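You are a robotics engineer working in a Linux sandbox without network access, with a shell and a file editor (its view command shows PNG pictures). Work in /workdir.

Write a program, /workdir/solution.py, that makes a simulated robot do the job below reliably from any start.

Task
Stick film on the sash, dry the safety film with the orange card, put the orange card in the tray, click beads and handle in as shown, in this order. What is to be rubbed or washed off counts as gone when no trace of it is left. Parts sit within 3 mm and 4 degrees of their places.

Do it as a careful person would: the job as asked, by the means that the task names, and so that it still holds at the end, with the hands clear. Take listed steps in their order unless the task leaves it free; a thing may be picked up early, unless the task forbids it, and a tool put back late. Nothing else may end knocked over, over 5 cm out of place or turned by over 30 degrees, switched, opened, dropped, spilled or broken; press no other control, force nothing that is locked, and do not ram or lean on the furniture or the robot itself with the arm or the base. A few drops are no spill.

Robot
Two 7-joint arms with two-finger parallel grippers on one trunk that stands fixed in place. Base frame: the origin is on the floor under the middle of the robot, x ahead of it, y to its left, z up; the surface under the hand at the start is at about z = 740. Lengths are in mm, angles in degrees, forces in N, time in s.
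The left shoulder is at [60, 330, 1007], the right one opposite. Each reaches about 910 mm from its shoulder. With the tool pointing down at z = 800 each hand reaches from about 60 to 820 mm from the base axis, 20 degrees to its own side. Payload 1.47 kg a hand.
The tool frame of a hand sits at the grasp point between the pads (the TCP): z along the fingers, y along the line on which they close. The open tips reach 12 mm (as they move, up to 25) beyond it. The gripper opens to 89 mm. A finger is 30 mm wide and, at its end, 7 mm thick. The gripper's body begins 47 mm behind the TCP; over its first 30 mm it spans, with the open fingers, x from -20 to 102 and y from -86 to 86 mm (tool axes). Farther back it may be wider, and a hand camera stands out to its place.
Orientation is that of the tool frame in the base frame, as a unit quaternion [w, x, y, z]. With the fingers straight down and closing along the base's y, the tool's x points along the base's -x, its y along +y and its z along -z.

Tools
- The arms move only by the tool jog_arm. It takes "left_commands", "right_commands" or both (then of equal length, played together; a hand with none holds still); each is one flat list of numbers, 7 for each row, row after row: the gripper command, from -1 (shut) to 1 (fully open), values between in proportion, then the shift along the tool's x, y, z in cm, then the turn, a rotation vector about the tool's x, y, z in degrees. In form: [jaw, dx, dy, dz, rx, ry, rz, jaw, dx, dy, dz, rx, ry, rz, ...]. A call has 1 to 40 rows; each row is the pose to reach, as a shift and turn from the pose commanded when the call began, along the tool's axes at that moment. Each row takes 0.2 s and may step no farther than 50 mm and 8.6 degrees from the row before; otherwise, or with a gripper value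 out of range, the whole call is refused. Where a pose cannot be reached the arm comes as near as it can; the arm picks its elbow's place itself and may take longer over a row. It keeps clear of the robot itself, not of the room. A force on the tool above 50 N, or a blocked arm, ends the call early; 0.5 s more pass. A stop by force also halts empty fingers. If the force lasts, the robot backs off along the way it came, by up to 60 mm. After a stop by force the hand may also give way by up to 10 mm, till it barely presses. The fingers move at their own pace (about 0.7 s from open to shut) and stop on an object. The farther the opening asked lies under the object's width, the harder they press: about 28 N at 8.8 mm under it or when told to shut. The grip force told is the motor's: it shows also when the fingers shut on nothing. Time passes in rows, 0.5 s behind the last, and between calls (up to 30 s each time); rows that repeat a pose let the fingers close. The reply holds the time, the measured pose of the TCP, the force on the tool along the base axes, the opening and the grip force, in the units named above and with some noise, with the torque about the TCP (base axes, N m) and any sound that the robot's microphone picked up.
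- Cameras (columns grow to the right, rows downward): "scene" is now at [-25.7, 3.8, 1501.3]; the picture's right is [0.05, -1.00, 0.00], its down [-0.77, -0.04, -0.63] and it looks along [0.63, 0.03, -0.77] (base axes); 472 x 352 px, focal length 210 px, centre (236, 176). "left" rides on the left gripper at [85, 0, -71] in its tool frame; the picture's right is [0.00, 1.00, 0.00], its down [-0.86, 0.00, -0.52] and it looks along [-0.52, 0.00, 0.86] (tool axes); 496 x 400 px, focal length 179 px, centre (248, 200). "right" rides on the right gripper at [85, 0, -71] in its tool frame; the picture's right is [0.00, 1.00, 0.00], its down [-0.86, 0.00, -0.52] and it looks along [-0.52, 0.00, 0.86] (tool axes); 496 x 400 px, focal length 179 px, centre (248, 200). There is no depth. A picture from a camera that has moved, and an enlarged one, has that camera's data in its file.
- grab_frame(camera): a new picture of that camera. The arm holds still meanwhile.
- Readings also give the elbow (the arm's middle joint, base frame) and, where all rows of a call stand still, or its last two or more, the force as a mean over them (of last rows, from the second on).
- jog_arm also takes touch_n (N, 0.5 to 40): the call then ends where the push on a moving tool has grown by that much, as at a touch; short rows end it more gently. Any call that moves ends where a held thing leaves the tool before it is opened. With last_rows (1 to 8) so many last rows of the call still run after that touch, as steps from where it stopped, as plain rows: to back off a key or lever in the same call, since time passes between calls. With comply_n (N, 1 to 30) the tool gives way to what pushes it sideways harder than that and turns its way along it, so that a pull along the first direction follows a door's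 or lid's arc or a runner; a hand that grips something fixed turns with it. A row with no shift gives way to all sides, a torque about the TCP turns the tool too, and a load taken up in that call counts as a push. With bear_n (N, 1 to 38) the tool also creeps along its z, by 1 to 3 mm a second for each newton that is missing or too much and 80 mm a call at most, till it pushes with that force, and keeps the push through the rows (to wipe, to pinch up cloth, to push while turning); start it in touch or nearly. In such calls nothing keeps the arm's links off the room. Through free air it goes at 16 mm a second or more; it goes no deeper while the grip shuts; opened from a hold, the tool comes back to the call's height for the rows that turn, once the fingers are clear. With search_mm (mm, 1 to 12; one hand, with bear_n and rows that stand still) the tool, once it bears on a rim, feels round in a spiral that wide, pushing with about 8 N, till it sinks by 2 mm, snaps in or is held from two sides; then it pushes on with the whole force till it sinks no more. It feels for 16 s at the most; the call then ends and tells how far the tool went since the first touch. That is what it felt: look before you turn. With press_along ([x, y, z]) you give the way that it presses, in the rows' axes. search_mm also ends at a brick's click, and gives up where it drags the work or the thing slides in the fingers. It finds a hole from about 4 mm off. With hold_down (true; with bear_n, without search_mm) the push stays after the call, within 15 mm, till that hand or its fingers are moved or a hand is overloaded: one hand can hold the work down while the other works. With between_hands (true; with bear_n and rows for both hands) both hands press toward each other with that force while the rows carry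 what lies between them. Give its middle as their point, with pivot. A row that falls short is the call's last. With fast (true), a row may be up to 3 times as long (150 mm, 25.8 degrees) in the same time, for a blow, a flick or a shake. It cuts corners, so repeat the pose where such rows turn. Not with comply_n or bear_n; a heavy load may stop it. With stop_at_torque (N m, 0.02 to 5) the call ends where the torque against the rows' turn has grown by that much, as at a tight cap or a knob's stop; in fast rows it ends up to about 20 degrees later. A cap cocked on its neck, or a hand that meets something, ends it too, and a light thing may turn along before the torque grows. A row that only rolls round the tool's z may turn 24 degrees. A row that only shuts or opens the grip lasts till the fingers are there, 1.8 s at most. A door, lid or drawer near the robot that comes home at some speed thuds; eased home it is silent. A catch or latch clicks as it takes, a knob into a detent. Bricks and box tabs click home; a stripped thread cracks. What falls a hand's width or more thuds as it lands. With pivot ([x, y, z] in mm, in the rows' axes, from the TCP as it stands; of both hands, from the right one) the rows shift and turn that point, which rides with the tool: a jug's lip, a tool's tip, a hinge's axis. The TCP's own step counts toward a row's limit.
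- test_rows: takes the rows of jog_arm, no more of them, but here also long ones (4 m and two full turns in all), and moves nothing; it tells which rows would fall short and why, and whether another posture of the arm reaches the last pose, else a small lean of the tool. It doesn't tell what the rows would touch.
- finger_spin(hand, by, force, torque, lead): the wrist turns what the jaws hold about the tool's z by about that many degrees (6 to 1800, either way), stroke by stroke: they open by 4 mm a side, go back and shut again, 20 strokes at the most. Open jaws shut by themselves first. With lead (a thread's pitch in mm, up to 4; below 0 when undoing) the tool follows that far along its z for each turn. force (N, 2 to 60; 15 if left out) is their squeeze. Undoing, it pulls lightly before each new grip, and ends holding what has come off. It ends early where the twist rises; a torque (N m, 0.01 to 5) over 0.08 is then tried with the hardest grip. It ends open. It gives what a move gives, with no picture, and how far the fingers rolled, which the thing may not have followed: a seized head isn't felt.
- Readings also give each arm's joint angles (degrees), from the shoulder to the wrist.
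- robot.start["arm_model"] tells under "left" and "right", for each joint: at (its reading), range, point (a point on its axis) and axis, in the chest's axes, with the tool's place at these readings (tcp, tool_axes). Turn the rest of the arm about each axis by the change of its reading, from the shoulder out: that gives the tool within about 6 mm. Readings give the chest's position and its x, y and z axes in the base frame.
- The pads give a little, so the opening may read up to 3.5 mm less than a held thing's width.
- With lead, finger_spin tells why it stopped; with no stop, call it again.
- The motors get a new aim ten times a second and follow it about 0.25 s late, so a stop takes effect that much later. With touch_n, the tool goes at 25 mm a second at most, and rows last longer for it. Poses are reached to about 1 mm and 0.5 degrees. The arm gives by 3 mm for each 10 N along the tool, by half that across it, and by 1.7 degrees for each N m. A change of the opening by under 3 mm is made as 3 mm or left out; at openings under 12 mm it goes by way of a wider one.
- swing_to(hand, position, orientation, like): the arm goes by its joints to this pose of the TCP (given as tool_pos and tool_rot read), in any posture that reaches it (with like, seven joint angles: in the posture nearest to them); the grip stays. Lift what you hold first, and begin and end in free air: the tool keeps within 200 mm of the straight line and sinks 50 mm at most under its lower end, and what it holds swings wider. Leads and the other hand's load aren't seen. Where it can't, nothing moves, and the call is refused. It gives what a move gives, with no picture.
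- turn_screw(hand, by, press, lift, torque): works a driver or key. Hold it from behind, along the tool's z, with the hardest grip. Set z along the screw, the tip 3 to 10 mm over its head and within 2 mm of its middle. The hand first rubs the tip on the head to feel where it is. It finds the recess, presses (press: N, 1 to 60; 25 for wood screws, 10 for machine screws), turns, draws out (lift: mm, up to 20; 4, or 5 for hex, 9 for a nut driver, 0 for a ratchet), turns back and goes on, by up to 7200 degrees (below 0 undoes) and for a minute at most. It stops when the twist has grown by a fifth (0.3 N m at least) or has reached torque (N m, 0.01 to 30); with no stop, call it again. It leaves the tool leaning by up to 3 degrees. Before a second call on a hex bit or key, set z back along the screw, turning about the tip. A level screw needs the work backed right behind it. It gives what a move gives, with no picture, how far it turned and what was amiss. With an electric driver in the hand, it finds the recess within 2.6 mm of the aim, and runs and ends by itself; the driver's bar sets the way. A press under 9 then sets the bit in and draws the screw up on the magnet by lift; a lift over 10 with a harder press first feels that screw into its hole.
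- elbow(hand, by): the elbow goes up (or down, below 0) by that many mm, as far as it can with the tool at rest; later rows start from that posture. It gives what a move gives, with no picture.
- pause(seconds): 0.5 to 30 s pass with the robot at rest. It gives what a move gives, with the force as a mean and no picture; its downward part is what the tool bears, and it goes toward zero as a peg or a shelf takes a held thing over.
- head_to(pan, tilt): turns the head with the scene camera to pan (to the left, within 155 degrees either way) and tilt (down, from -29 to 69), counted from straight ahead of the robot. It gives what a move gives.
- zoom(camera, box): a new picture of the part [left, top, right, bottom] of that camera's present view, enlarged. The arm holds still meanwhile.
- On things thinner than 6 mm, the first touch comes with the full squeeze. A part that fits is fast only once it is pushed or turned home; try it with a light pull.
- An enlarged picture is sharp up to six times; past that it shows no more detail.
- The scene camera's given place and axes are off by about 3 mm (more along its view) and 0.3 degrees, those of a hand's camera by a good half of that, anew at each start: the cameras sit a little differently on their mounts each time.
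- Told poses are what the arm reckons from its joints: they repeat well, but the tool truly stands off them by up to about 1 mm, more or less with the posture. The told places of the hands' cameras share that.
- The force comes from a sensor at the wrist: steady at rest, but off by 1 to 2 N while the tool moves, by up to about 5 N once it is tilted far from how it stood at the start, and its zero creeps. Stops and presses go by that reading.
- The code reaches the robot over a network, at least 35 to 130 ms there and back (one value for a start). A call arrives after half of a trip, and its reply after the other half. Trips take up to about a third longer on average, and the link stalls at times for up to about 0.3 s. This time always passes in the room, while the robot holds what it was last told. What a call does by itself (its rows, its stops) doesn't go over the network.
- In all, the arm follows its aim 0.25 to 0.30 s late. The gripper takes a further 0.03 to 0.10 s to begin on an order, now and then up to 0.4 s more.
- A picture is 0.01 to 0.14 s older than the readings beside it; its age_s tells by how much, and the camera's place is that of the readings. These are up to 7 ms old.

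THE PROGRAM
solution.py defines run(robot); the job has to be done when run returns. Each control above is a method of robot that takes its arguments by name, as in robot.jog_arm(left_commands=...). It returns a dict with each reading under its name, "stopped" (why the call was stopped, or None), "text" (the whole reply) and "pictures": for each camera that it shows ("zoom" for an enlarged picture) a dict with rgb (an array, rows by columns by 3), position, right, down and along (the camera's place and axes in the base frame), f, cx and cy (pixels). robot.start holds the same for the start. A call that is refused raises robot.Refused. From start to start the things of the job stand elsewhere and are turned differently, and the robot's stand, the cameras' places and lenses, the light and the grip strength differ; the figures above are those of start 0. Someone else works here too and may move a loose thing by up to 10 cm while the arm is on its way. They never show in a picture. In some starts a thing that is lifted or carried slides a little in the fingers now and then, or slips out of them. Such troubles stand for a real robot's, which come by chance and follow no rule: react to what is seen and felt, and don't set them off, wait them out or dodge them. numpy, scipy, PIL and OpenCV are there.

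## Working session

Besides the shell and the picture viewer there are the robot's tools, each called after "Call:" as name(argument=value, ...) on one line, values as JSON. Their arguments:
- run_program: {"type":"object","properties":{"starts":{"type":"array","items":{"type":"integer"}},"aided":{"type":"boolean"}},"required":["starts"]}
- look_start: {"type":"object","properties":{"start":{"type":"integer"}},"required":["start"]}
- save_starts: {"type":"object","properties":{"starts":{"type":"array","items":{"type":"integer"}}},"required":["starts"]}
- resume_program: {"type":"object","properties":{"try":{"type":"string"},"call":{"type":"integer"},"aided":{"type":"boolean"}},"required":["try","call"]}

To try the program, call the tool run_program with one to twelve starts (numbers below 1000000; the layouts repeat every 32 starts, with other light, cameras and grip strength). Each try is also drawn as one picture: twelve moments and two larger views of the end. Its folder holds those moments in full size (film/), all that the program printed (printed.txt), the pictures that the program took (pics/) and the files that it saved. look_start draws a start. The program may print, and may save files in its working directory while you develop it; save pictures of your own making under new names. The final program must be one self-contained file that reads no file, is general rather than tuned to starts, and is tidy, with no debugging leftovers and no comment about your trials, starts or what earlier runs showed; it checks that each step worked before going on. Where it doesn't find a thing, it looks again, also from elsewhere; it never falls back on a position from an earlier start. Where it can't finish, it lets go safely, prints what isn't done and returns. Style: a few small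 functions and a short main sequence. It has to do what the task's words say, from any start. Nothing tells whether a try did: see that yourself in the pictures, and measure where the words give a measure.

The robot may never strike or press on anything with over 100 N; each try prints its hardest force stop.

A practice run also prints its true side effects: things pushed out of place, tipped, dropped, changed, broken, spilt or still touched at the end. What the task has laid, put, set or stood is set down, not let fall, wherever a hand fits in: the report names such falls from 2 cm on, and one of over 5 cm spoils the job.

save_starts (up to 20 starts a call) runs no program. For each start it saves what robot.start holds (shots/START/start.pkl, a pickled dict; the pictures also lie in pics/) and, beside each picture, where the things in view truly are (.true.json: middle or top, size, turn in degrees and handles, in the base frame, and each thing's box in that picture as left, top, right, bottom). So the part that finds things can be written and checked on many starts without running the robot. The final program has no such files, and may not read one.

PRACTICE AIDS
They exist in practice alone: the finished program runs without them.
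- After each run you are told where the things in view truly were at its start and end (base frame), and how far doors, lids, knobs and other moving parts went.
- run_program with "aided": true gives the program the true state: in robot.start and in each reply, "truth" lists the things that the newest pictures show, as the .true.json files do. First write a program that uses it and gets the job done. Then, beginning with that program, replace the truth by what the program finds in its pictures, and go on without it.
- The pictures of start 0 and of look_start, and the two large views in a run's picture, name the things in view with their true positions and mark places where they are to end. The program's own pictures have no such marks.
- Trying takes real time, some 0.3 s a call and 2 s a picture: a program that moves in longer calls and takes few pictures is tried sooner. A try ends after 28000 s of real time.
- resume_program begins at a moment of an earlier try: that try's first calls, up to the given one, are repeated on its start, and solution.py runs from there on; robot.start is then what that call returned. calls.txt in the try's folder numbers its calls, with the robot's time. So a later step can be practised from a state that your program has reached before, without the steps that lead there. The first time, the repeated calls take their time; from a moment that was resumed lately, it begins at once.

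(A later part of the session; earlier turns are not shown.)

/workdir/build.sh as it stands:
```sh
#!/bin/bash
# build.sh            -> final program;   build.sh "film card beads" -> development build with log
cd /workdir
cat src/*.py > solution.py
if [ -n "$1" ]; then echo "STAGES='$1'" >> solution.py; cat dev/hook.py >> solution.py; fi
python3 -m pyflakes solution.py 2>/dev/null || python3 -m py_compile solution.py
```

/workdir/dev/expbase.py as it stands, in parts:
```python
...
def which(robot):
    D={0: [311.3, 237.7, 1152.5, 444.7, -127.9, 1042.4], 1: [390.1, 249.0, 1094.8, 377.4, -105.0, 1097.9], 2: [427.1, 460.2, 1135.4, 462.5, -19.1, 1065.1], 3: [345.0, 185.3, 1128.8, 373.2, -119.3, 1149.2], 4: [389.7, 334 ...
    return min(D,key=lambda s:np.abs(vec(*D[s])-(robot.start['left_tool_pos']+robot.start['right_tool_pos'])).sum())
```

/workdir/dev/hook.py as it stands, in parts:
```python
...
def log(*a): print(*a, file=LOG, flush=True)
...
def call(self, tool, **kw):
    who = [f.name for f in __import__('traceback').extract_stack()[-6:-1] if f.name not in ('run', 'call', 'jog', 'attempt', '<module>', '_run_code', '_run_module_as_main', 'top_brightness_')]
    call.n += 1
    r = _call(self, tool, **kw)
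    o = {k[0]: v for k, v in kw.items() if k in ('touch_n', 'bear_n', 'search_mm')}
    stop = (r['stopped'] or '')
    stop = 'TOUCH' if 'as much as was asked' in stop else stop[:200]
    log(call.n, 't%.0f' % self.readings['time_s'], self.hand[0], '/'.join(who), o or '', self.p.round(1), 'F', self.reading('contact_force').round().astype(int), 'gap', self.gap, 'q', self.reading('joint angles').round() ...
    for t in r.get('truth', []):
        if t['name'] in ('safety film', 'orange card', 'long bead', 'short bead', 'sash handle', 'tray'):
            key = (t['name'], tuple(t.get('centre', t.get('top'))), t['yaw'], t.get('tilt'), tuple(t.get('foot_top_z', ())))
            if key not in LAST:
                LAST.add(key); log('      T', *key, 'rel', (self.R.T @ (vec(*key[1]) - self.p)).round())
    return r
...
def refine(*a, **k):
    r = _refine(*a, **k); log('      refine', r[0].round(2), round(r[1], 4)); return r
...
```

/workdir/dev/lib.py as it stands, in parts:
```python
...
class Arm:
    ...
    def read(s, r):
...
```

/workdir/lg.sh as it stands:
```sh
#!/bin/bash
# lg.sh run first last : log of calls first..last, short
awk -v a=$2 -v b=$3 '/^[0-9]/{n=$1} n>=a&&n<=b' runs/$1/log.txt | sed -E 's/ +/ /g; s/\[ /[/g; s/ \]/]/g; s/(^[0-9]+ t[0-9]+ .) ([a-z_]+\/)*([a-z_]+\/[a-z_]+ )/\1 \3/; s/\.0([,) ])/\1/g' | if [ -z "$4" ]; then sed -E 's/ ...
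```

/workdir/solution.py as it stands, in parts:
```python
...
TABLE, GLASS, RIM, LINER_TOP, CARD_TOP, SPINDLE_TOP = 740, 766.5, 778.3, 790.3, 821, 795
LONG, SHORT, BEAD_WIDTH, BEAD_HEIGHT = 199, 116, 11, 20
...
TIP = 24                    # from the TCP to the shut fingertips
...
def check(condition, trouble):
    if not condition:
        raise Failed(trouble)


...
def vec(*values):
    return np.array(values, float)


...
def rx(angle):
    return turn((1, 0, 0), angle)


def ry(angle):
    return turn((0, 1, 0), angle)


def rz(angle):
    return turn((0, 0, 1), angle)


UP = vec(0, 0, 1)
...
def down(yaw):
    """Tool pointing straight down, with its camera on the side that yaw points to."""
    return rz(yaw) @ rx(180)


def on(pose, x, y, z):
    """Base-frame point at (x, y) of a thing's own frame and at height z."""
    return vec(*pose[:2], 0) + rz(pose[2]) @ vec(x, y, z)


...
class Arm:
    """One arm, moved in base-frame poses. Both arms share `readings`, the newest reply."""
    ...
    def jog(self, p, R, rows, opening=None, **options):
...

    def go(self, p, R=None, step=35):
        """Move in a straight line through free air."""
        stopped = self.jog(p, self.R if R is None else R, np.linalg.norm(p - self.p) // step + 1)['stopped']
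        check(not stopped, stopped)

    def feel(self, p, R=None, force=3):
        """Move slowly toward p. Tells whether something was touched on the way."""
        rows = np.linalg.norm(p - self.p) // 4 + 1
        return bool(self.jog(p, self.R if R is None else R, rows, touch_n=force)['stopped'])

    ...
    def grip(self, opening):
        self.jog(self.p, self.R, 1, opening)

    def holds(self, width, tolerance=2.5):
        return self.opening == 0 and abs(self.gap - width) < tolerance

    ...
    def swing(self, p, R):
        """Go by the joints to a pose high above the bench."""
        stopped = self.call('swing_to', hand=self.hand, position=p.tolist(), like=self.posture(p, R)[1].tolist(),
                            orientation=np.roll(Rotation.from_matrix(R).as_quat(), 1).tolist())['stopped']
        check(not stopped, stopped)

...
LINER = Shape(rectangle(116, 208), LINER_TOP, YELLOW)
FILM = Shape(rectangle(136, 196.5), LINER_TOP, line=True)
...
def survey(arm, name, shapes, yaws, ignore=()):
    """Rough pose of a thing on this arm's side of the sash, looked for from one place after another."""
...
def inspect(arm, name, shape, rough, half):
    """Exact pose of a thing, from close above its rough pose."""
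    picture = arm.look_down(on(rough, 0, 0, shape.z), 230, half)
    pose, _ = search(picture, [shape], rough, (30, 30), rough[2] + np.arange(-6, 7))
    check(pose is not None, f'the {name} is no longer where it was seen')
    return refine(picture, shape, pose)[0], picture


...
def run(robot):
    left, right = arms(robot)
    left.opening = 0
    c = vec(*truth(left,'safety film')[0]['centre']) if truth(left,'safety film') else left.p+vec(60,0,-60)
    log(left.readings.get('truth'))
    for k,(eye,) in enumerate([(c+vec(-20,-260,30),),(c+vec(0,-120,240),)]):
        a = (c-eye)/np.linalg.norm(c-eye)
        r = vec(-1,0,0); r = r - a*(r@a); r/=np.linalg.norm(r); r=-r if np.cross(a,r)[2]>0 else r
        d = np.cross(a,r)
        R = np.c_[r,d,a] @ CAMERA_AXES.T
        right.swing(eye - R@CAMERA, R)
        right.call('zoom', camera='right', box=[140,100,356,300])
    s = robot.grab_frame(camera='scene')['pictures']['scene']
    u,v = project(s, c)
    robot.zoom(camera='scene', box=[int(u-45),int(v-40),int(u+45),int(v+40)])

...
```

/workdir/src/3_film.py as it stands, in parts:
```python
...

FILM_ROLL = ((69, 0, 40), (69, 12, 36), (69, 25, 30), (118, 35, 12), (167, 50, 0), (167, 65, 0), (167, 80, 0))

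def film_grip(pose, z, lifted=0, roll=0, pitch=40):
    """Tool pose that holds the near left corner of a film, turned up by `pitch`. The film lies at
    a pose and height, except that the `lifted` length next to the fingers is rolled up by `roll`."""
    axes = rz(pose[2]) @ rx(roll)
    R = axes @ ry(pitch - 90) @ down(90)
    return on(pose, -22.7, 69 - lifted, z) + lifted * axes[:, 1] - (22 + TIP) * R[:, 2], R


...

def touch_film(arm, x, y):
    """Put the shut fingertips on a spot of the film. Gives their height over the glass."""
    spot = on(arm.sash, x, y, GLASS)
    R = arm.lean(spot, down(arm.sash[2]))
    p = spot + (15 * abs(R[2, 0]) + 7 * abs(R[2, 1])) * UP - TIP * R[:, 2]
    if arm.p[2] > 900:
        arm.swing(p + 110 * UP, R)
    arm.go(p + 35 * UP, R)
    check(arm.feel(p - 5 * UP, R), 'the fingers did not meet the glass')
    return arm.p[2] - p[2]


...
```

```bash
cd /workdir && sed -n '/^def run/,/^import sys/p' runs/035_start0/solution.py | head -70; for s in 2 3 6 7; do echo == $s; awk '/gap 0\.[1-9]|gap 1\./{on=1} on' runs/035_start$s/log.txt | sed -E 's/ +/ /g; s/ q \[[^]]*\]//; s/safety film//; s/\.0([,) ])/\1/g' | cut -c1-100 | awk '/^[0-9]/{printf "\n%s", $0; next} {printf " |%s", $0}' | head -19 | cut -c1-170; done
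```

```text
def run(robot):
    v = which(robot) % 4
    arm, right = begin(robot)
    film = find_film(arm)
    p, R = film_grip(film, LINER_TOP, offset=(-2, 0, -20))
    arm.grip(36)
    arm.swing(p - 50 * R[:, 2] + 80 * UP, R)
    arm.go(p - 35 * R[:, 2], R)
    arm.go(p, R, step=10)
    arm.go(*film_grip(film, LINER_TOP), step=5)
    arm.go(*film_grip(film, LINER_TOP))
    F0, T0 = arm.reading('contact_force'), arm.reading('torque')
    arm.grip(0)
    p0, R0 = film_grip(film, LINER_TOP)
    def say(l):
        log('      PEEL', v, l, (arm.p-p0).round(1), (arm.reading('contact_force')-F0).round(1), (arm.R.T@(arm.reading('torque')-T0)).round(2), arm.gap, truth(arm,'safety film')[0]['yaw'])
    say(0)
    for lift in range(2, 27, 2):
        if v == 0: arm.go(p0 + vec(0, -lift**2/130, lift), R0)
        if v == 1: arm.go(p0 + vec(min(lift,6)*.5, 0, lift), R0)
        if v == 2: arm.jog(arm.p + 2.5*UP, arm.R, 3, comply_n=1.5)
        if v == 3:
            Q = rx(np.degrees(lift/69)); c = on(film, 0, 0, LINER_TOP)
            arm.go(c + Q @ (p0-c), Q @ R0)
        say(lift)
    arm.go(*film_grip(film, LINER_TOP, offset=(0, -50, 110)), step=8)
    arm.go(*film_grip(film, LINER_TOP, 15, (5, -82, 186)), step=15)
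    place = vec(*on(arm.sash, -.5, -1.5, 0)[:2], arm.sash[2])
    arm.go(*film_grip(place, GLASS, 15, (10, -110, 200)), step=15)
    for angle, pitch in ((65, 15), (50, 15), (35, 20), (20, 28), (8, 36)):
        sin, cos = np.sin(np.radians(angle)), np.cos(np.radians(angle))
        arm.go(*film_grip(place, GLASS, pitch, (10 * sin, -170 * (1 - cos) - 12 * sin, 170 * sin)), step=8)
    arm.go(*film_grip(place, GLASS + 16), step=3)
    hit = arm.feel(*film_grip(place, GLASS + 7), force=2)
    arm.grip(12)
    arm.go(arm.p - 50 * arm.R[:, 2], step=5)
    arm.look_down(on(arm.sash, 0, 0, GLASS), 260, (85, 115))
    print(v, hit, truth(arm,'safety film')[0]['foot_top_z'])

import sys, time
def run(robot):
    try: _run(robot)
    except Failed as e: print('GAVE UP', e)
_tb = top_brightness
def top_brightness(*a):
    r = _tb(*a); log('      brightness %.2f' % r); return r
== 2

23 t32 l grip [586.4 378.4 819.6] F [2 0 0] gap 0.5  | T  (644, 310, 805) -90 0 (790, 820) rel [-68. 26. 54.] | PEEL 2 0 [ 0.2 0.5 -0.2] [2.2 0.6 0. ] [-0.06 0.01 0.03] 0
24 t33 l [586.7 378.3 820.6] F [ 2 0 -2] gap 0.5  | PEEL 2 2 [0.5 0.4 0.8] [ 2.5 0.4 -2.8] [0.03 0.06 0.07] 0.5 -90.0
25 t34 l [587.4 378.2 821.8] F [ 1 0 -6] gap 0.5  | T  (644, 310, 806) -90 0 (790, 822) rel [-69. 26. 52.] | PEEL 2 4 [1.2 0.3 2. ] [ 1.6 -0.2 -6.5] [0.17 0.21 0.19] 0.5 
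26 t36 l [588. 377.4 823.3] F [ 1 -2 -9] gap 0.5  | T  (644, 310, 807) -90 0 (790, 824) rel [-68. 27. 51.] | PEEL 2 6 [ 1.8 -0.5 3.5] [ 1.2 -1.9 -9.7] [0.27 0.25 0.24] 0.
27 t37 l [588.8 376.4 826. ] F [ 2 -3 -10] gap 0.5  | T  (644, 310, 809) -90 0 (790, 828) rel [-67. 29. 49.] | PEEL 2 8 [ 2.6 -1.5 6.2] [ 2.1 -3. -10.6] [0.28 0.2 0.28] 0
28 t38 l [589.5 374.9 831.1] F [-4 -5 -2] gap 0.7  | T  (644, 310, 812) -90 3 (789, 834) rel [-66. 29. 48.] | PEEL 2 10 [ 3.3 -3. 11.3] [-3.3 -5. -2.9] [-0.14 -0.27 0.02]
29 t39 l [588.7 373.6 837.8] F [-1 -4 -1] gap 0.5  | T  (644, 310, 815) -90 14 (789, 841) rel [-65. 26. 52.] | PEEL 2 12 [ 2.5 -4.3 18. ] [-0.8 -3.5 -1.4] [ 0.06 -0.09 -0
30 t40 l [587.6 373.5 839.2] F [ 2 -2 0] gap 0.5  | T  (644, 310, 813) -90 8 (784, 842) rel [-66. 24. 55.] | PEEL 2 14 [ 1.4 -4.4 19.4] [ 2.9 -1.5 -0.6] [-0.08 -0.02 -0.0
31 t42 l [587.7 373.1 840. ] F [ 2 -2 0] gap 0.5  | T  (644, 311, 814) -90 8 (784, 843) rel [-65. 25. 54.] | PEEL 2 16 [ 1.5 -4.8 20.2] [ 2.9 -1.5 -0.7] [-0.09 -0.05 -0.0
32 t43 l [588.1 372.3 842.2] F [ 3 -1 0] gap 0.5  | T  (644, 311, 815) -90 10 (783, 846) rel [-64. 25. 54.] | PEEL 2 18 [ 1.9 -5.6 22.4] [ 3.3 -0.9 -0.6] [-0.09 -0.02 -0.
33 t44 l [588.2 371.6 844. ] F [ 2 -2 0] gap 0.5  | T  (644, 310, 815) -90 11 (782, 848) rel [-65. 24. 54.] | PEEL 2 20 [ 2. -6.3 24.2] [ 2.9 -1.4 -0.6] [-0.09 0.05 -0.06
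34 t45 l [588.8 371.6 846.5] F [ 1 -1 0] gap 0.5  | T  (644, 310, 816) -90 12 (782, 850) rel [-65. 23. 55.] | PEEL 2 22 [ 2.6 -6.3 26.7] [ 1.6 -0.9 -0.4] [-0.02 0. -0.04]
35 t46 l [588.8 371.1 848.9] F [ 2 -2 0] gap 0.5  | T  (644, 310, 817) -90 14 (781, 853) rel [-65. 22. 56.] | PEEL 2 24 [ 2.6 -6.8 29.1] [ 2. -1.9 -1. ] [-0.04 -0.04 -0.0
36 t48 l [588.9 370.5 850.8] F [ 1 -2 -1] gap 0.5  | T  (644, 310, 818) -90 15 (782, 855) rel [-64. 21. 57.] | PEEL 2 26 [ 2.7 -7.4 31. ] [ 1.8 -2.3 -1.2] [-0.06 -0.06 -0
37 t51 l go [585.8 328.8 931. ] F [0 0 0] gap 0.5  | T  (640, 294, 860) -95 57 (790, 931) rel [-35. -19. 87.]
38 t52 l go [586.5 295.8 996.3] F [0 0 0] gap 0.7  | T  (670, 268, 934) -61 62 (863, 1005) rel [-28. -38. 97.]
39 t58 l go [538.2 -43.8 987.1] F [0 0 0] gap 0.7  | T  (624, -74, 929) -58 61 (855, 1002) rel [-31. -34. 98.]
40 t59 l go [535.8 -41.8 941. ] F [0 0 0] gap 0.7  | T  (622, -70, 882) -57 62 (808, 956) rel [-28. -34. 99.]
== 3

23 t34 l grip [535.5 227.9 820.3] F [2 0 2] gap 0.4  | T  (594, 160, 805) -90 0 (790, 820) rel [-68. 26. 55.] | PEEL 3 0 [ 0.2 -0.2 0.5] [ 1.9 -0.1 1.7] [-0.12 0.02 -0.05
24 t35 l go [535.5 227. 822. ] F [ 3 -1 1] gap 0.4  | T  (594, 160, 806) -90 0 (790, 822) rel [-67. 27. 54.] | PEEL 3 2 [ 0.2 -1.1 2.2] [ 3.2 -1.5 0.8] [-0.08 -0.01 -0.08
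25 t36 l go [535.6 225.9 823.4] F [ 2 -1 1] gap 0.4  | T  (594, 160, 807) -90 0 (790, 824) rel [-67. 28. 53.] | PEEL 3 4 [ 0.3 -2.2 3.6] [ 2.7 -1.3 1.2] [-0.14 -0.04 -0.0
26 t37 l go [535.2 224.9 825.1] F [ 3 -2 0] gap 0.4  | T  (594, 160, 808) -90 1 (790, 827) rel [-66. 29. 52.] | PEEL 3 6 [-0.1 -3.2 5.3] [ 3. -1.8 0.3] [-0.05 -0.13 0.03]
27 t38 l go [535.3 223.9 827.4] F [ 4 -2 0] gap 0.4  | T  (594, 160, 810) -90 3 (790, 830) rel [-66. 30. 51.] | PEEL 3 8 [ 0. -4.2 7.6] [ 4. -2.4 0.1] [-0.09 -0.06 -0.09]
28 t38 l go [535.2 222.9 830. ] F [ 4 -2 0] gap 0.4  | T  (594, 160, 811) -90 4 (790, 833) rel [-65. 30. 51.] | PEEL 3 10 [-0.1 -5.2 10.2] [ 3.7 -2.3 0.3] [-0.04 -0.21 0.
29 t39 l go [535.3 221.7 831.2] F [ 3 -4 0] gap 0.4  | T  (594, 160, 813) -90 4 (790, 836) rel [-64. 32. 50.] | PEEL 3 12 [ 0. -6.4 11.4] [ 3.3 -3.7 -0.1] [-0.16 -0.07 -0
30 t40 l go [535.3 220.9 832.3] F [ 4 -4 0] gap 0.4  | T  (594, 160, 814) -90 4 (790, 838) rel [-63. 33. 49.] | PEEL 3 14 [ 0. -7.2 12.5] [ 4.3 -3.8 0.1] [-0.09 -0.03 -0.
31 t41 l go [535.3 219.3 835. ] F [ 4 -4 0] gap 0.4  | T  (594, 161, 815) -90 6 (790, 841) rel [-62. 33. 49.] | PEEL 3 16 [ 0. -8.8 15.2] [ 4.5 -3.8 -0.4] [-0.14 -0.14 -0
32 t42 l go [535.5 218.2 837.4] F [ 4 -4 -1] gap 0.4  | T  (594, 161, 817) -90 8 (790, 844) rel [-60. 34. 48.] | PEEL 3 18 [ 0.2 -9.9 17.6] [ 4.7 -3.9 -0.5] [-0.14 -0.09 
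33 t42 l go [535.1 216.8 837.8] F [ 4 -4 0] gap 0.4  | T  (594, 161, 817) -90 7 (790, 845) rel [-60. 35. 48.] | PEEL 3 20 [ -0.2 -11.3 18. ] [ 4.4 -3.6 -0.1] [-0.11 -0.25
34 t43 l go [535.2 215.7 839.9] F [ 4 -3 0] gap 0.4  | T  (594, 161, 819) -90 9 (790, 848) rel [-59. 35. 47.] | PEEL 3 22 [ -0.1 -12.4 20.1] [ 3.8 -3.2 -0.3] [-0.09 -0.07
35 t44 l go [535. 214. 842.1] F [ 4 -3 0] gap 0.4  | T  (594, 161, 820) -90 10 (790, 851) rel [-58. 36. 47.] | PEEL 3 24 [ -0.3 -14.1 22.3] [ 4.1 -3.3 0.1] [-0.05 -0.06 -
36 t45 l go [535.3 213.3 841.3] F [ 2 -2 0] gap 0.4  | T  (594, 161, 821) -90 8 (790, 851) rel [-56. 38. 45.] | PEEL 3 26 [ 0. -14.8 21.5] [ 2.5 -2.5 -0.3] [-0.1 -0.07 -0
37 t48 l go [535.2 179.1 931.6] F [0 0 0] gap 0.4  | T  (568, 130, 858) -116 54 (785, 931) rel [-50. -35. 72.]
38 t50 l go [535.9 147.3 995.5] F [0 0 0] gap 0.4  | T  (596, 121, 929) -103 61 (862, 996) rel [-26. -49. 75.]
39 t56 l go [ 486.4 -193.8 987.1] F [0 0 0] gap 0.4  | T  (545, -222, 920) -104 60 (852, 987) rel [-28. -50. 74.]
40 t58 l go [ 484.7 -192. 940.8] F [0 0 0] gap 0.4  | T  (543, -220, 873) -105 61 (805, 941) rel [-28. -50. 74.]
== 6

23 t31 l grip [585.5 378.8 820.8] F [1 1 2] gap 0.3  | T  (644, 310, 804) -90 0 (790, 819) rel [-69. 24. 55.] | PEEL 2 0 [ 0.5 -0.6 1. ] [1.1 0.7 1.2] [-0.13 -0.07 -0.09]
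24 t32 l [585.7 378.8 821.2] F [2 0 0] gap 0.3  | T  (644, 310, 805) -90 0 (790, 820) rel [-69. 25. 54.] | PEEL 2 2 [ 0.7 -0.6 1.4] [ 2.7 0.3 -0.8] [ 0. 0.01 -0.01] 0.3 -
25 t33 l [586.3 378.5 822.5] F [ 3 0 -4] gap 0.3  | T  (644, 310, 805) -90 0 (790, 821) rel [-69. 25. 54.] | PEEL 2 4 [ 1.3 -0.9 2.7] [ 3.2 -0.2 -4.4] [-0. 0.11 0.11] 0.3
26 t34 l [587.3 378. 823.9] F [ 3 0 -6] gap 0.3  | T  (644, 310, 807) -90 0 (790, 823) rel [-69. 27. 52.] | PEEL 2 6 [ 2.3 -1.4 4.1] [ 3.7 -0.5 -6.5] [-0.01 0.21 0.14] 0.
27 t36 l [587.2 378. 829.3] F [ 0 -2 0] gap 0.3  | T  (644, 310, 809) -90 9 (790, 829) rel [-69. 24. 55.] | PEEL 2 8 [ 2.2 -1.4 9.5] [ 0.3 -1.6 -0.6] [-0.01 -0.12 0. ] 0.
28 t37 l [587.2 377.5 832. ] F [ 0 -2 0] gap 0.3  | T  (644, 310, 810) -90 13 (790, 831) rel [-68. 22. 56.] | PEEL 2 10 [ 2.2 -1.9 12.2] [ 0.3 -2.4 -0.9] [-0.01 -0.1 -0. 
29 t38 l [587.6 377.3 834.9] F [0 0 0] gap 0.3  | T  (644, 310, 809) -90 8 (784, 835) rel [-68. 20. 57.] | PEEL 2 12 [ 2.6 -2.1 15.1] [ 0.4 -0.5 -0.5] [-0.04 -0.08 -0.01]
30 t39 l [587.3 377.1 836.8] F [ 0 -1 1] gap 0.3  | T  (644, 310, 810) -90 10 (783, 837) rel [-68. 20. 58.] | PEEL 2 14 [ 2.3 -2.3 17. ] [ 0.5 -0.7 -0.2] [-0. -0.03 -0.02
31 t40 l [587.6 376.6 839.4] F [ 0 -2 0] gap 0.3  | T  (644, 310, 810) -90 11 (782, 839) rel [-68. 18. 60.] | PEEL 2 16 [ 2.6 -2.8 19.6] [ 0.5 -2.2 -1. ] [-0.06 -0.1 -0.0
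32 t41 l [587.5 375.7 842.7] F [ 0 -2 0] gap 0.3  | T  (644, 309, 812) -90 14 (781, 842) rel [-68. 17. 60.] | PEEL 2 18 [ 2.5 -3.7 22.9] [ 0.1 -2. -0.7] [-0.03 -0.08 -0.0
33 t43 l [587.7 375.4 844.2] F [ 0 -3 -1] gap 0.3  | T  (644, 309, 813) -90 14 (781, 844) rel [-68. 17. 60.] | PEEL 2 20 [ 2.7 -4. 24.4] [ 0.3 -2.7 -1.7] [-0.08 -0.11 -0.
34 t44 l [587.3 375.6 847. ] F [0 0 1] gap 0.3  | T  (644, 310, 817) -92 19 (786, 848) rel [-68. 19. 59.] | PEEL 2 22 [ 2.3 -3.8 27.2] [ 0.1 0.4 -0.2] [-0.05 -0.03 -0.01]
35 t45 l [587.5 375.4 849.3] F [0 1 0] gap 0.3  | T  (643, 310, 819) -93 20 (788, 850) rel [-68. 18. 58.] | PEEL 2 24 [ 2.5 -4. 29.5] [ 0. 0.7 -0.6] [-0.1 -0.08 -0.01] 0.
36 t46 l [587.3 375.4 851.7] F [0 0 1] gap 0.3  | T  (643, 310, 821) -93 22 (790, 852) rel [-68. 18. 59.] | PEEL 2 26 [ 2.3 -4. 31.9] [ 0.3 0.3 -0.1] [-0.02 -0.03 -0.02] 
37 t49 l go [585.4 328.9 930.7] F [0 0 1] gap 0.3  | T  (616, 278, 856) -117 54 (782, 930) rel [-51. -37. 71.]
38 t51 l go [585.5 297.9 996.6] F [0 0 1] gap 0.3  | T  (645, 266, 930) -102 58 (864, 996) rel [-32. -49. 75.]
39 t56 l go [537.8 -42.1 987.4] F [0 0 1] gap 0.3  | T  (596, -73, 920) -103 58 (853, 987) rel [-31. -50. 73.]
40 t58 l go [536.7 -41.5 941.1] F [0 0 1] gap 0.3  | T  (593, -70, 872) -106 61 (804, 941) rel [-29. -52. 72.]
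== 7

23 t36 l grip [534.9 279. 819.9] F [0 0 0] gap 0.4  | T  (594, 210, 805) -90 0 (790, 820) rel [-69. 26. 55.] | PEEL 3 0 [-1. -0.6 0.1] [-0.5 -0.4 0.2] [-0.02 0.06 -0.07] 
24 t37 l go [535.4 278.5 821.1] F [-2 -2 -1] gap 0.4  | T  (594, 210, 806) -90 0 (790, 822) rel [-69. 28. 53.] | PEEL 3 2 [-0.5 -1.1 1.3] [-1.6 -2. -1.2] [ 0.06 0.1 -0.05
25 t38 l go [535.5 277.5 824.2] F [-3 -1 0] gap 0.4  | T  (594, 210, 808) -90 2 (790, 826) rel [-69. 28. 52.] | PEEL 3 4 [-0.4 -2.1 4.4] [-3.3 -1.7 0.2] [ 0.06 0.01 -0.03
26 t39 l go [535.5 276.7 825.7] F [-4 -3 0] gap 0.4  | T  (594, 210, 809) -90 2 (790, 828) rel [-68. 29. 52.] | PEEL 3 6 [-0.4 -2.9 5.9] [-4. -3.4 -0.2] [ 0.09 0.02 -0.09
27 t40 l go [535.6 275.8 827. ] F [-4 -2 0] gap 0.4  | T  (594, 210, 810) -90 2 (790, 830) rel [-67. 31. 51.] | PEEL 3 8 [-0.3 -3.8 7.2] [-3.9 -2.5 0.1] [ 0.12 -0.01 -0.0
28 t41 l go [535.2 274.6 829.7] F [-4 -2 0] gap 0.4  | T  (594, 210, 812) -90 5 (790, 834) rel [-67. 31. 50.] | PEEL 3 10 [-0.7 -5. 9.9] [-4.1 -2.7 0.2] [ 0.18 0.06 -0.08
29 t42 l go [535.8 273.5 831. ] F [-5 -2 0] gap 0.4  | T  (594, 210, 813) -90 4 (790, 836) rel [-66. 32. 49.] | PEEL 3 12 [-0.1 -6.1 11.2] [-5.3 -2.1 -0.2] [ 0.14 -0.11 0
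30 t42 l go [535.6 272.1 832.9] F [-6 -2 0] gap 0.4  | T  (594, 210, 814) -90 6 (790, 839) rel [-65. 33. 48.] | PEEL 3 14 [-0.3 -7.5 13.1] [-6. -2.4 -0.3] [ 0.16 -0.01 -0
31 t44 l go [535.6 270.8 834.8] F [-6 -2 0] gap 0.4  | T  (594, 211, 816) -90 6 (790, 842) rel [-63. 34. 47.] | PEEL 3 16 [-0.3 -8.8 15. ] [-5.7 -2.1 -0.1] [ 0.14 -0.03 -
32 t44 l go [535.7 269.9 836.4] F [-6 -1 0] gap 0.4  | T  (594, 211, 817) -90 8 (790, 844) rel [-62. 35. 47.] | PEEL 3 18 [-0.2 -9.7 16.6] [-6. -1.9 -0.2] [ 0.15 -0.01 -0
33 t45 l go [536.8 269. 838. ] F [-6 -1 0] gap 0.4  | T  (594, 210, 817) -91 4 (787, 847) rel [-62. 35. 46.] | PEEL 3 20 [ 0.9 -10.6 18.2] [-5.9 -1.1 0. ] [ 0.17 -0.13 0.
34 t46 l go [535.9 267.3 840.5] F [-4 0 0] gap 0.4  | T  (594, 211, 818) -90 6 (786, 850) rel [-61. 34. 47.] | PEEL 3 22 [ 0. -12.3 20.7] [-4.1 -0.8 -0.1] [ 0.08 -0.2 0.1
35 t47 l go [536. 265.7 841.8] F [-4 0 0] gap 0.4  | T  (594, 211, 820) -90 10 (789, 852) rel [-59. 35. 45.] | PEEL 3 24 [ 0.1 -13.9 22. ] [-4.3 -0.1 0. ] [ 0.12 -0.19 0.
36 t48 l go [536.3 264.5 843. ] F [-4 2 0] gap 0.4  | T  (594, 210, 822) -91 10 (789, 854) rel [-59. 37. 44.] | PEEL 3 26 [ 0.4 -15.1 23.2] [-4.2 1.3 0. ] [ 0.09 -0.11 0.
37 t51 l go [538. 229.4 930.7] F [0 0 0] gap 0.4  | T  (570, 179, 857) -117 54 (784, 931) rel [-51. -37. 71.]
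38 t53 l go [535.9 196.5 996.3] F [0 0 0] gap 0.4  | T  (598, 165, 933) -98 58 (868, 997) rel [-32. -45. 76.]
39 t58 l go [ 488.3 -142.4 986. ] F [0 0 0] gap 0.4  | T  (548, -172, 921) -100 59 (855, 986) rel [-30. -47. 74.]
40 t60 l go [ 486.3 -140.1 941.1] F [0 0 0] gap 0.4  | T  (545, -169, 875) -102 60 (809, 941) rel [-28. -48. 74.]
```

```bash
cd /workdir && python3 - <<'E'
s=open('src/3_film.py').read()
a=s.index('FILM_ROLL ='); b=s.index('def touch_film')
new='''def film_grip(pose, z, slope=0):
    """Tool pose that holds the near left corner of a film whose far edge is where it would be
    if the film lay at a pose and height. From that edge the film rises by `slope` to the fingers."""
    R = rz(pose[2]) @ ry(max(slope, 40) - 90) @ down(90)
    fold = on(pose, 68, 69, z) - rz(pose[2]) @ ry(slope) @ vec(90.7, 0, 0)
    return fold - (22 + TIP) * R[:, 2], R


def find_film(arm):
    rough, _ = survey(arm, 'film', [LINER], range(-30, 31, 2))
    liner, picture = inspect(arm, 'film', LINER, rough, (105, 130))
    return refine(picture, FILM, vec(*on(liner, -16, 0, 0)[:2], liner[2]), (1.5, 1))[0]


def peel_film(arm):
    """Pinch the overhanging corner of the film, ease it off its liner and let it hang from the fingers."""
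    film = find_film(arm)
    p, R = film_grip(film, LINER_TOP)
    below = p + rz(film[2]) @ vec(-2, 0, -20)
    arm.grip(36)
    arm.swing(below - 50 * R[:, 2] + 80 * UP, R)
    arm.go(below - 35 * R[:, 2], R)
    arm.go(below, R, step=10)
    arm.go(p, R, step=5)
    arm.go(p, R)
    arm.grip(0)
    check(arm.holds(1, .85), 'the film is not between the fingers')
    v = which(arm.robot) % 3
    log('      variant', v)
    if v == 0:
        arm.jog(arm.p + 30 * UP, arm.R, 40, comply_n=1.5)
    if v == 1:
        for _ in range(12):
            arm.jog(arm.p + 2.5 * UP, arm.R, 3, comply_n=1.5)
    if v == 2:
        for angle in (7, 14, 21):
            c = on(film, 0, 0, LINER_TOP)
            arm.jog(c + rx(angle) @ (p - c), rx(angle) @ R, 15)
        arm.jog(arm.p + 20 * UP, arm.R, 25, comply_n=1.5)
    arm.go(*film_grip(film, LINER_TOP + 15, 40), step=5)
    arm.go(*film_grip(film, LINER_TOP + 25, 90), step=8)
    check(arm.holds(1, .85), 'the film slipped out of the fingers')


def lay_film(arm):
    """Stand the hanging film on the glass and let it down toward the robot."""
    inside = vec(*on(arm.sash, -12, 0, 0)[:2], arm.sash[2])
    arm.go(*film_grip(inside, LINER_TOP + 25, 90), step=15)
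    arm.go(*film_grip(inside, GLASS + 2, 90), step=6)
    for slope in (70, 50, 35, 20):
        arm.go(*film_grip(arm.sash, GLASS + 2, slope), step=5)
    arm.go(*film_grip(arm.sash, GLASS + 14), step=3)
    arm.feel(*film_grip(arm.sash, GLASS + 7), force=4)


'''
open('src/3_film.py','w').write(s[:a]+new+s[b:])
h=open('dev/hook.py').read()
h+='''
_go = Arm.go
def go(self, p, R=None, step=35):
    R = self.R if R is None else R
    _go(self, p, R, step)
    e, a = np.linalg.norm(self.p - p), np.degrees(np.linalg.norm(cv2.Rodrigues(R.T @ self.R)[0]))
    if e > 4 or a > 2.5: log('      SHORT %.1f mm %.1f deg' % (e, a))
Arm.go = go
'''
h=h.replace("'_run_module_as_main',", "'_run_module_as_main', 'go_',")
open('dev/hook.py','w').write(h)
E
sed -i 's/^def go(self, p, R=None, step=35):/def go_(self, p, R=None, step=35):/; s/^Arm.go = go$/Arm.go = go_/' dev/hook.py
sed -i 's#cat dev/hook.py >> solution.py#cat dev/expbase.py >> solution.py; echo >> solution.py; cat dev/hook.py >> solution.py#' build.sh
./build.sh film
```

```text
(no output)
```

Call:
run_program(starts=[3,5,7,9,13,2], aided=true)

```text
start 3: the program ran to its end; ended at 134 s after 71 calls; force stops 0; side effects: none; picture: runs/039_start3/film.png
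truly, at the start (base frame, mm): safety film middle [594.0, 160.0, 790.0], turned -90.0 degrees; orange card middle [413.0, 85.0, 785.0], turned -90.0 degrees; tray top [434.0, 233.0, 744.0], turned -89.0 degrees; long bead middle [592.0, -570.0, 745.0], turned 17.0 degrees; short bead middle [380.0, -224.0, 745.0], turned 164.0 degrees; long bead middle [678.0, -411.0, 745.0], turned 67.0 degrees; short bead middle [590.0, -411.0, 745.0], turned 8.0 degrees; sash handle middle [497.0, -393.0, 749.0], turned -44.0 degrees; drip tray middle [434.0, 233.0, 751.0], turned -89.0 degrees; small sash middle [540.0, -150.0, 773.0], turned -90.0 degrees
truly, at the end (base frame, mm): safety film middle [540.0, -110.0, 776.0], turned -91.0 degrees; orange card middle [413.0, 85.0, 785.0], turned -90.0 degrees; tray top [434.0, 233.0, 744.0], turned -89.0 degrees; long bead middle [592.0, -570.0, 745.0], turned 17.0 degrees; short bead middle [380.0, -224.0, 745.0], turned 164.0 degrees; long bead middle [678.0, -411.0, 745.0], turned 67.0 degrees; short bead middle [590.0, -411.0, 745.0], turned 8.0 degrees; sash handle middle [497.0, -393.0, 749.0], turned -44.0 degrees; drip tray middle [434.0, 233.0, 751.0], turned -89.0 degrees
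corner -1 1 0.7999999999999545
corner 1 1 0.6000000000000227
corner 1 -1 0.0
corner -1 -1 0.10000000000002274

start 5: the program ran to its end; ended at 128 s after 74 calls; force stops 0; side effects: none; picture: runs/039_start5/film.png
truly, at the start (base frame, mm): safety film middle [594.0, 260.0, 790.0], turned -90.0 degrees; orange card middle [413.0, 185.0, 785.0], turned -90.0 degrees; tray top [455.0, 372.0, 744.0], turned -56.0 degrees; long bead middle [481.0, -505.0, 745.0], turned -166.0 degrees; short bead middle [396.0, -396.0, 745.0], turned 137.0 degrees; long bead middle [758.0, -382.0, 745.0], turned -26.0 degrees; short bead middle [533.0, -356.0, 745.0], turned 79.0 degrees; sash handle middle [625.0, -327.0, 749.0], turned -94.0 degrees; small sash middle [540.0, -50.0, 773.0], turned -90.0 degrees; drip tray middle [455.0, 372.0, 751.0], turned -56.0 degrees
truly, at the end (base frame, mm): safety film middle [540.0, -50.0, 768.0], turned -90.0 degrees; orange card middle [413.0, 185.0, 785.0], turned -90.0 degrees; tray top [455.0, 372.0, 744.0], turned -56.0 degrees; long bead middle [481.0, -505.0, 745.0], turned -166.0 degrees; short bead middle [396.0, -396.0, 745.0], turned 137.0 degrees; long bead middle [758.0, -382.0, 745.0], turned -26.0 degrees; short bead middle [533.0, -356.0, 745.0], turned 79.0 degrees; sash handle middle [625.0, -327.0, 749.0], turned -94.0 degrees; drip tray middle [455.0, 372.0, 751.0], turned -56.0 degrees
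corner -1 1 0.20000000000004547
corner 1 1 -0.10000000000002274
corner 1 -1 0.39999999999997726
corner -1 -1 0.0

start 7: the program ran to its end; ended at 142 s after 82 calls; force stops 0; side effects: sash film is still touched; picture: runs/039_start7/film.png
truly, at the start (base frame, mm): safety film middle [594.0, 210.0, 790.0], turned -90.0 degrees; orange card middle [413.0, 135.0, 785.0], turned -90.0 degrees; tray top [410.0, 277.0, 744.0], turned -96.0 degrees; long bead middle [643.0, -398.0, 745.0], turned 114.0 degrees; short bead middle [472.0, -369.0, 745.0], turned 89.0 degrees; long bead middle [486.0, -530.0, 745.0], turned 65.0 degrees; short bead middle [588.0, -273.0, 745.0], turned -93.0 degrees; sash handle middle [787.0, -368.0, 749.0], turned 175.0 degrees; small sash middle [540.0, -100.0, 773.0], turned -90.0 degrees; drip tray middle [410.0, 277.0, 751.0], turned -96.0 degrees; sash leaflet middle [823.0, -89.0, 873.0], turned -91.0 degrees
truly, at the end (base frame, mm): safety film middle [300.0, 462.0, 945.0], turned 101.0 degrees; orange card middle [413.0, 135.0, 785.0], turned -90.0 degrees; tray top [410.0, 277.0, 744.0], turned -96.0 degrees; long bead middle [643.0, -398.0, 745.0], turned 114.0 degrees; short bead middle [472.0, -369.0, 745.0], turned 89.0 degrees; long bead middle [486.0, -530.0, 745.0], turned 65.0 degrees; short bead middle [588.0, -273.0, 745.0], turned -93.0 degrees; sash handle middle [787.0, -368.0, 749.0], turned 175.0 degrees; drip tray middle [410.0, 277.0, 751.0], turned -96.0 degrees
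corner -1 1 -0.39999999999997726
corner 1 1 -0.6000000000000227
corner 1 -1 -0.5
corner -1 -1 -0.2999999999999545

start 9: the program ran to its end; ended at 131 s after 71 calls; force stops 0; side effects: none; picture: runs/039_start9/film.png
truly, at the start (base frame, mm): safety film middle [694.0, 310.0, 790.0], turned -90.0 degrees; orange card middle [513.0, 235.0, 785.0], turned -90.0 degrees; tray top [521.0, 414.0, 744.0], turned -102.0 degrees; long bead middle [560.0, -447.0, 745.0], turned -78.0 degrees; short bead middle [799.0, -334.0, 745.0], turned -170.0 degrees; long bead middle [674.0, -205.0, 745.0], turned -175.0 degrees; short bead middle [705.0, -311.0, 745.0], turned -143.0 degrees; sash handle middle [479.0, -224.0, 749.0], turned -102.0 degrees; drip tray middle [521.0, 414.0, 751.0], turned -102.0 degrees; small sash middle [640.0, 0.0, 773.0], turned -90.0 degrees
truly, at the end (base frame, mm): safety film middle [640.0, 1.0, 767.0], turned -90.0 degrees; orange card middle [513.0, 235.0, 785.0], turned -90.0 degrees; tray top [521.0, 414.0, 744.0], turned -102.0 degrees; long bead middle [560.0, -447.0, 745.0], turned -78.0 degrees; short bead middle [799.0, -334.0, 745.0], turned -170.0 degrees; long bead middle [674.0, -205.0, 745.0], turned -175.0 degrees; short bead middle [705.0, -311.0, 745.0], turned -143.0 degrees; sash handle middle [479.0, -224.0, 749.0], turned -102.0 degrees; drip tray middle [521.0, 414.0, 751.0], turned -102.0 degrees
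corner -1 1 0.7999999999999545
corner 1 1 0.16668605324866803
corner 1 -1 0.7000000000000455
corner -1 -1 0.6000000000000227

start 13: the program ran to its end; ended at 144 s after 82 calls; force stops 0; side effects: none; picture: runs/039_start13/film.png
truly, at the start (base frame, mm): safety film middle [694.0, 160.0, 790.0], turned -90.0 degrees; orange card middle [513.0, 85.0, 785.0], turned -90.0 degrees; tray top [557.0, 251.0, 744.0], turned -72.0 degrees; long bead middle [723.0, -474.0, 750.0], turned -93.0 degrees; short bead middle [579.0, -467.0, 745.0], turned 177.0 degrees; long bead middle [821.0, -228.0, 745.0], turned 75.0 degrees; short bead middle [491.0, -496.0, 745.0], turned 106.0 degrees; sash handle middle [647.0, -413.0, 749.0], turned -119.0 degrees; drip tray middle [557.0, 251.0, 751.0], turned -72.0 degrees
truly, at the end (base frame, mm): safety film middle [640.0, -114.0, 781.0], turned -88.0 degrees; orange card middle [513.0, 85.0, 785.0], turned -90.0 degrees; tray top [557.0, 251.0, 744.0], turned -72.0 degrees; long bead middle [723.0, -474.0, 750.0], turned -93.0 degrees; short bead middle [579.0, -467.0, 745.0], turned 177.0 degrees; long bead middle [821.0, -228.0, 745.0], turned 75.0 degrees; short bead middle [491.0, -496.0, 745.0], turned 106.0 degrees; sash handle middle [647.0, -413.0, 749.0], turned -119.0 degrees; drip tray middle [557.0, 251.0, 751.0], turned -72.0 degrees
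corner -1 1 0.7999999999999545
corner 1 1 0.8999999999999773
corner 1 -1 0.5
corner -1 -1 0.5

start 2: the program ran to its end; ended at 134 s after 74 calls; force stops 0; side effects: none; picture: runs/039_start2/film.png
truly, at the start (base frame, mm): safety film middle [644.0, 310.0, 790.0], turned -90.0 degrees; orange card middle [463.0, 235.0, 785.0], turned -90.0 degrees; tray top [513.0, 432.0, 744.0], turned -101.0 degrees; long bead middle [665.0, -368.0, 745.0], turned -114.0 degrees; short bead middle [452.0, -220.0, 745.0], turned 71.0 degrees; long bead middle [767.0, -136.0, 745.0], turned -106.0 degrees; short bead middle [428.0, -57.0, 745.0], turned -170.0 degrees; sash handle middle [483.0, -343.0, 749.0], turned -128.0 degrees; small sash middle [590.0, 0.0, 773.0], turned -90.0 degrees; drip tray middle [513.0, 432.0, 751.0], turned -101.0 degrees
truly, at the end (base frame, mm): safety film middle [591.0, 2.0, 768.0], turned -90.0 degrees; orange card middle [463.0, 235.0, 785.0], turned -90.0 degrees; tray top [513.0, 432.0, 744.0], turned -101.0 degrees; long bead middle [665.0, -368.0, 745.0], turned -114.0 degrees; short bead middle [452.0, -220.0, 745.0], turned 71.0 degrees; long bead middle [767.0, -136.0, 745.0], turned -106.0 degrees; short bead middle [428.0, -57.0, 745.0], turned -170.0 degrees; sash handle middle [483.0, -343.0, 749.0], turned -128.0 degrees; drip tray middle [513.0, 432.0, 751.0], turned -101.0 degrees
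corner -1 1 1.3999999999999773
corner 1 1 1.1103912456646867
corner 1 -1 1.2000000000000455
corner -1 -1 1.5
```

```bash
cd /workdir && cat > cl.sh <<'E'
#!/bin/bash
# cl.sh run first last [width]: one line per call, truths appended
./lg.sh $1 $2 $3 $5 | sed -E 's/safety film//; s/^([0-9]+) t[0-9]+ /\1 /; s/\.([] ])/\1/g' | awk '/^[0-9]/{printf "\n%s", $0; next} {printf " |%s", $0}' | sed -E 's/ +/ /g' | cut -c1-${4:-170}; echo
E
chmod +x cl.sh; ./cl.sh 039_start3 30 52; ./cl.sh 039_start13 41 62; ./cl.sh 039_start7 41 62
```

```text
30 l peel_film/grip [535.6 227.7 820.2] F [0 0 1] gap 0.4 | T (594, 160, 805) -90 0 (790, 820) rel [-68 26 54] | variant 0
31 l stick_film/peel_film [537.6 222.4 850.2] F [0 0 0] gap 0.4 | T (595, 160, 820) -92 20 (789, 852) rel [-66 21 57]
32 l peel_film/go [556.6 228.9 892.4] F [0 1 0] gap 0.4 | T (592, 165, 841) -109 44 (790, 892) rel [-64 -17 60]
33 l peel_film/go [639.4 229.9 941.1] F [0 0 0] gap 0.4 | T (628, 172, 865) -125 59 (789, 941) rel [-58 -24 73] | SHORT 24.5 mm 9.5 deg
34 l lay_film/go [635.9 215.7 941.7] F [0 0 0] gap 0.4 | T (623, 158, 866) -124 59 (790, 941) rel [-57 -25 73] | SHORT 300.1 mm 9.4 deg
35 l lay_film/go [632.7 200.9 940] F [0 0 0] gap 0.4 | T (620, 142, 864) -123 58 (788, 939) rel [-59 -25 73] | SHORT 287 mm 9.3 deg
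36 l lay_film/go [577.8 -9.9 908.4] F [0 0 0] gap 0.4 | T (580, -22, 832) 170 94 (755, 908) rel [-12 -21 74] | SHORT 74.5 mm 2.6 deg
37 l lay_film/go [519.7 -81.6 873.5] F [0 0 0] gap 0.4 | T (564, -101, 820) -136 77 (766, 873) rel [-19 -0 69]
38 l lay_film/go [498.1 -81.1 850.2] F [0 0 1] gap 0.4 | T (555, -98, 808) -93 67 (766, 850) rel [-17 5 71]
39 l lay_film/go [487.1 -81.8 828.5] F [0 0 0] gap 0.4 | T (544, -109, 797) -91 56 (766, 828) rel [-27 12 64]
40 l lay_film/go [480.4 -82 808.2] F [0 0 -1] gap 0.4 | T (539, -111, 788) -90 18 (766, 809) rel [-29 22 58]
41 l lay_film/feel {'t': 4} [481.8 -81 806] F [0 1 2] gap 0.4 TOUCH | T (539, -110, 787) -91 17 (766, 807) rel [-29 22 56]
42 r release_film/grip [299.8 -450.1 1050.1] F [0 0 0] gap 0 | T (539, -110, 787) -91 16 (766, 807) rel [239 -339 264]
43 r touch_film/swing [569.7 -96.7 900.4] F [0 0 0] gap 0 
44 r touch_film/go [570.3 -94.8 825.8] F [-1 0 0] gap 0 
45 r touch_film/feel {'t': 3} [570.3 -95 800.7] F [0 0 1] gap 0 TOUCH
46 r release_film/press {'b': 10} [570.4 -94.3 797.8] F [-2 0 8] gap 0 | T (540, -110, 786) -91 12 (766, 805) rel [-31 15 12]
47 l release_film/grip [482.1 -80.3 804.6] F [0 0 0] gap 12 | T (540, -111, 787) -91 18 (766, 808) rel [-31 25 55]
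48 l release_film/go [443 -80.4 839.2] F [0 0 0] gap 12 | T (540, -111, 773) -91 18 (766, 779) rel [-30 12 117]
49 l rise/go [443.9 -80.2 869.2] F [0 0 0] gap 12 
50 l rise/go [443.5 -80.6 909.6] F [0 0 0] gap 12 
51 l park/swing [299.9 449.8 1049.7] F [0 0 0] gap 12 
52 r release_film/go [569.8 -95.7 821.4] F [0 0 0] gap 0 | T (540, -110, 776) -91 12 (766, 785) rel [-30 14 45] | SHORT 5.9 mm 0.2 deg


41 l stick_film/peel_film [634.8 224.8 847.1] F [-2 -1 -1] gap 0.4 | T (694, 159, 816) -90 17 (783, 849) rel [-68 19 62]
42 l stick_film/peel_film [635.3 226.8 850.2] F [-3 2 -1] gap 0.4 | T (694, 161, 820) -92 21 (787, 852) rel [-68 21 60]
43 l peel_film/go [655.6 227.6 893.4] F [-3 2 0] gap 0.4 | T (695, 163, 842) -107 44 (790, 893) rel [-65 -14 63]
44 l peel_film/go [756.4 229 949.3] F [0 0 0] gap 0.4 | T (734, 170, 868) -127 62 (790, 947) rel [-59 -25 81] | SHORT 5.2 mm 1.8 deg
45 l lay_film/go [734.6 131.7 949.4] F [0 0 0] gap 0.4 | T (720, 101, 853) -130 62 (760, 947) rel [-31 -17 96] | SHORT 216 mm 1.6 deg
46 l lay_film/go [726.8 99.1 942] F [-1 0 1] gap 0.4 | T (708, 67, 846) -136 66 (752, 940) rel [-32 -21 96] | SHORT 186.2 mm 1.6 deg
47 l lay_film/go [661.8 -81.5 897.7] F [-1 1 0] gap 0.4 | T (681, -103, 831) -153 79 (766, 896) rel [-22 -5 69]
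48 l lay_film/go [619.5 -80.5 872.3] F [-3 1 0] gap 0.4 | T (666, -105, 818) -117 69 (766, 870) rel [-25 1 71]
49 l lay_film/go [599 -80.4 850.8] F [-3 2 0] gap 0.4 | T (658, -101, 808) -91 63 (766, 849) rel [-20 5 73]
50 l lay_film/go [587.9 -79.7 829.6] F [-2 3 2] gap 0.4 | T (647, -111, 797) -90 54 (766, 828) rel [-32 13 66]
51 l lay_film/go [580.9 -82.3 809.2] F [-3 1 0] gap 0.4 | T (640, -113, 787) -90 17 (766, 807) rel [-30 21 60]
52 l lay_film/feel {'t': 4} [582.1 -80.4 804.2] F [-4 2 3] gap 0.4 | T (642, -112, 784) -90 10 (766, 802) rel [-32 23 59]
53 r release_film/grip [300 -449.8 1049.5] F [0 0 0] gap 0 
54 r touch_film/swing [670.3 -95.3 899.6] F [0 0 0] gap 0 | T (642, -112, 784) -90 9 (766, 802) rel [-28 17 116]
55 r touch_film/go [670.2 -97.2 826.3] F [0 0 0] gap 0 
56 r touch_film/feel {'t': 3} [671.3 -96.2 797.1] F [0 0 2] gap 0 TOUCH | T (642, -112, 784) -90 8 (766, 802) rel [-29 16 13]
57 r release_film/press {'b': 10} [671.2 -95.1 793.9] F [-2 -1 7] gap 0 | T (642, -111, 784) -90 9 (766, 801) rel [-29 16 10]
58 l release_film/grip [582.4 -80.9 803.6] F [-2 1 0] gap 11.8 | T (640, -116, 788) -89 4 (766, 809) rel [-35 25 54]
59 l release_film/go [544.2 -80.2 835.2] F [-3 2 0] gap 11.8 | T (640, -117, 778) -88 19 (766, 790) rel [-37 18 110]
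60 l rise/go [543.5 -80.4 865.4] F [-3 1 0] gap 11.8 
61 l rise/go [543.2 -80.5 910.2] F [-3 2 0] gap 11.8 
62 l park/swing [299.2 450.3 1050.2] F [0 0 0] gap 11.8 | T (640, -117, 778) -88 19 (766, 791) rel [340 568 272]


41 l stick_film/peel_film [537.5 273.6 847.3] F [1 -3 -1] gap 0.4 | T (594, 209, 817) -90 16 (783, 851) rel [-67 20 58]
42 l stick_film/peel_film [537.7 272.5 849.6] F [1 -2 -1] gap 0.4 | T (594, 209, 819) -90 17 (783, 854) rel [-66 21 58]
43 l peel_film/go [557 280.5 893] F [0 0 0] gap 0.4 | T (612, 224, 842) -93 42 (789, 894) rel [-57 -4 75]
44 l peel_film/go [643.4 280.1 941.9] F [0 0 0] gap 0.4 | T (646, 227, 862) -117 53 (782, 942) rel [-53 -10 79] | SHORT 21.4 mm 9.2 deg
45 l lay_film/go [637.5 250.8 942.1] F [0 0 0] gap 0.4 | T (638, 195, 865) -118 54 (787, 943) rel [-56 -11 76] | SHORT 283.9 mm 8.6 deg
46 l lay_film/go [630.5 216.1 937.2] F [0 0 0] gap 0.4 | T (626, 167, 852) -122 57 (767, 938) rel [-49 -16 84] | SHORT 250.5 mm 8 deg
47 l lay_film/go [562.3 -30 897.8] F [0 0 0] gap 0.4 | T (582, -54, 832) -132 70 (766, 898) rel [-24 -4 69]
48 l lay_film/go [520.7 -30.7 874.5] F [0 0 0] gap 0.4 | T (570, -54, 821) -95 67 (766, 875) rel [-23 3 73]
49 l lay_film/go [499.9 -29.6 849.7] F [0 0 0] gap 0.4 | T (557, -51, 808) -86 58 (766, 850) rel [-22 5 70]
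50 l lay_film/go [487.5 -31.4 828.8] F [0 0 0] gap 0.4 | T (546, -57, 798) -81 55 (766, 829) rel [-26 14 64]
51 l lay_film/go [482.9 -30.2 810.2] F [0 0 0] gap 0.4 | T (540, -60, 789) -90 20 (766, 811) rel [-30 20 57]
52 l lay_film/feel {'t': 4} [483.7 -30.7 803.6] F [-1 1 3] gap 0.4 | T (541, -61, 785) -89 11 (766, 804) rel [-31 23 56]
53 r release_film/grip [299.8 -449.8 1050] F [0 0 0] gap 0 
54 r touch_film/swing [569.3 -44.9 900.8] F [0 0 0] gap 0 | T (534, -66, 801) -75 58 (766, 836) rel [-36 21 100]
55 r touch_film/go [569.6 -46.1 825.8] F [1 -2 1] gap 0 | T (535, -64, 798) -76 54 (766, 830) rel [-34 18 28]
56 r touch_film/feel {'t': 3} [570.4 -46.1 824.4] F [1 -2 1] gap 0 TOUCH | T (538, -64, 795) -77 49 (766, 824) rel [-32 18 29]
57 r release_film/press {'b': 10} [571.4 -45.9 818.8] F [3 -2 3] gap 0 | T (538, -62, 787) -81 38 (766, 807) rel [-33 16 32]
58 l release_film/grip [483.5 -29.9 802.9] F [-1 1 -1] gap 12.5 | T (534, -64, 790) -74 33 (766, 814) rel [-35 23 46]
59 l release_film/go [446 -30.1 835.5] F [0 0 0] gap 12 | T (510, -53, 801) -75 42 (766, 835) rel [-24 15 71]
60 l rise/go [444.7 -30.8 865.7] F [0 0 0] gap 12 | T (507, -42, 816) -77 51 (766, 866) rel [-12 3 80]
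61 l rise/go [445.2 -30.4 909.9] F [0 0 0] gap 12 | T (499, -50, 842) -98 81 (766, 917) rel [-20 -17 85]
62 l park/swing [299.8 449.6 1049.1] F [0 0 0] gap 12 | T (284, 465, 944) 133 76 (829, 1059) rel [-16 -16 105]
```

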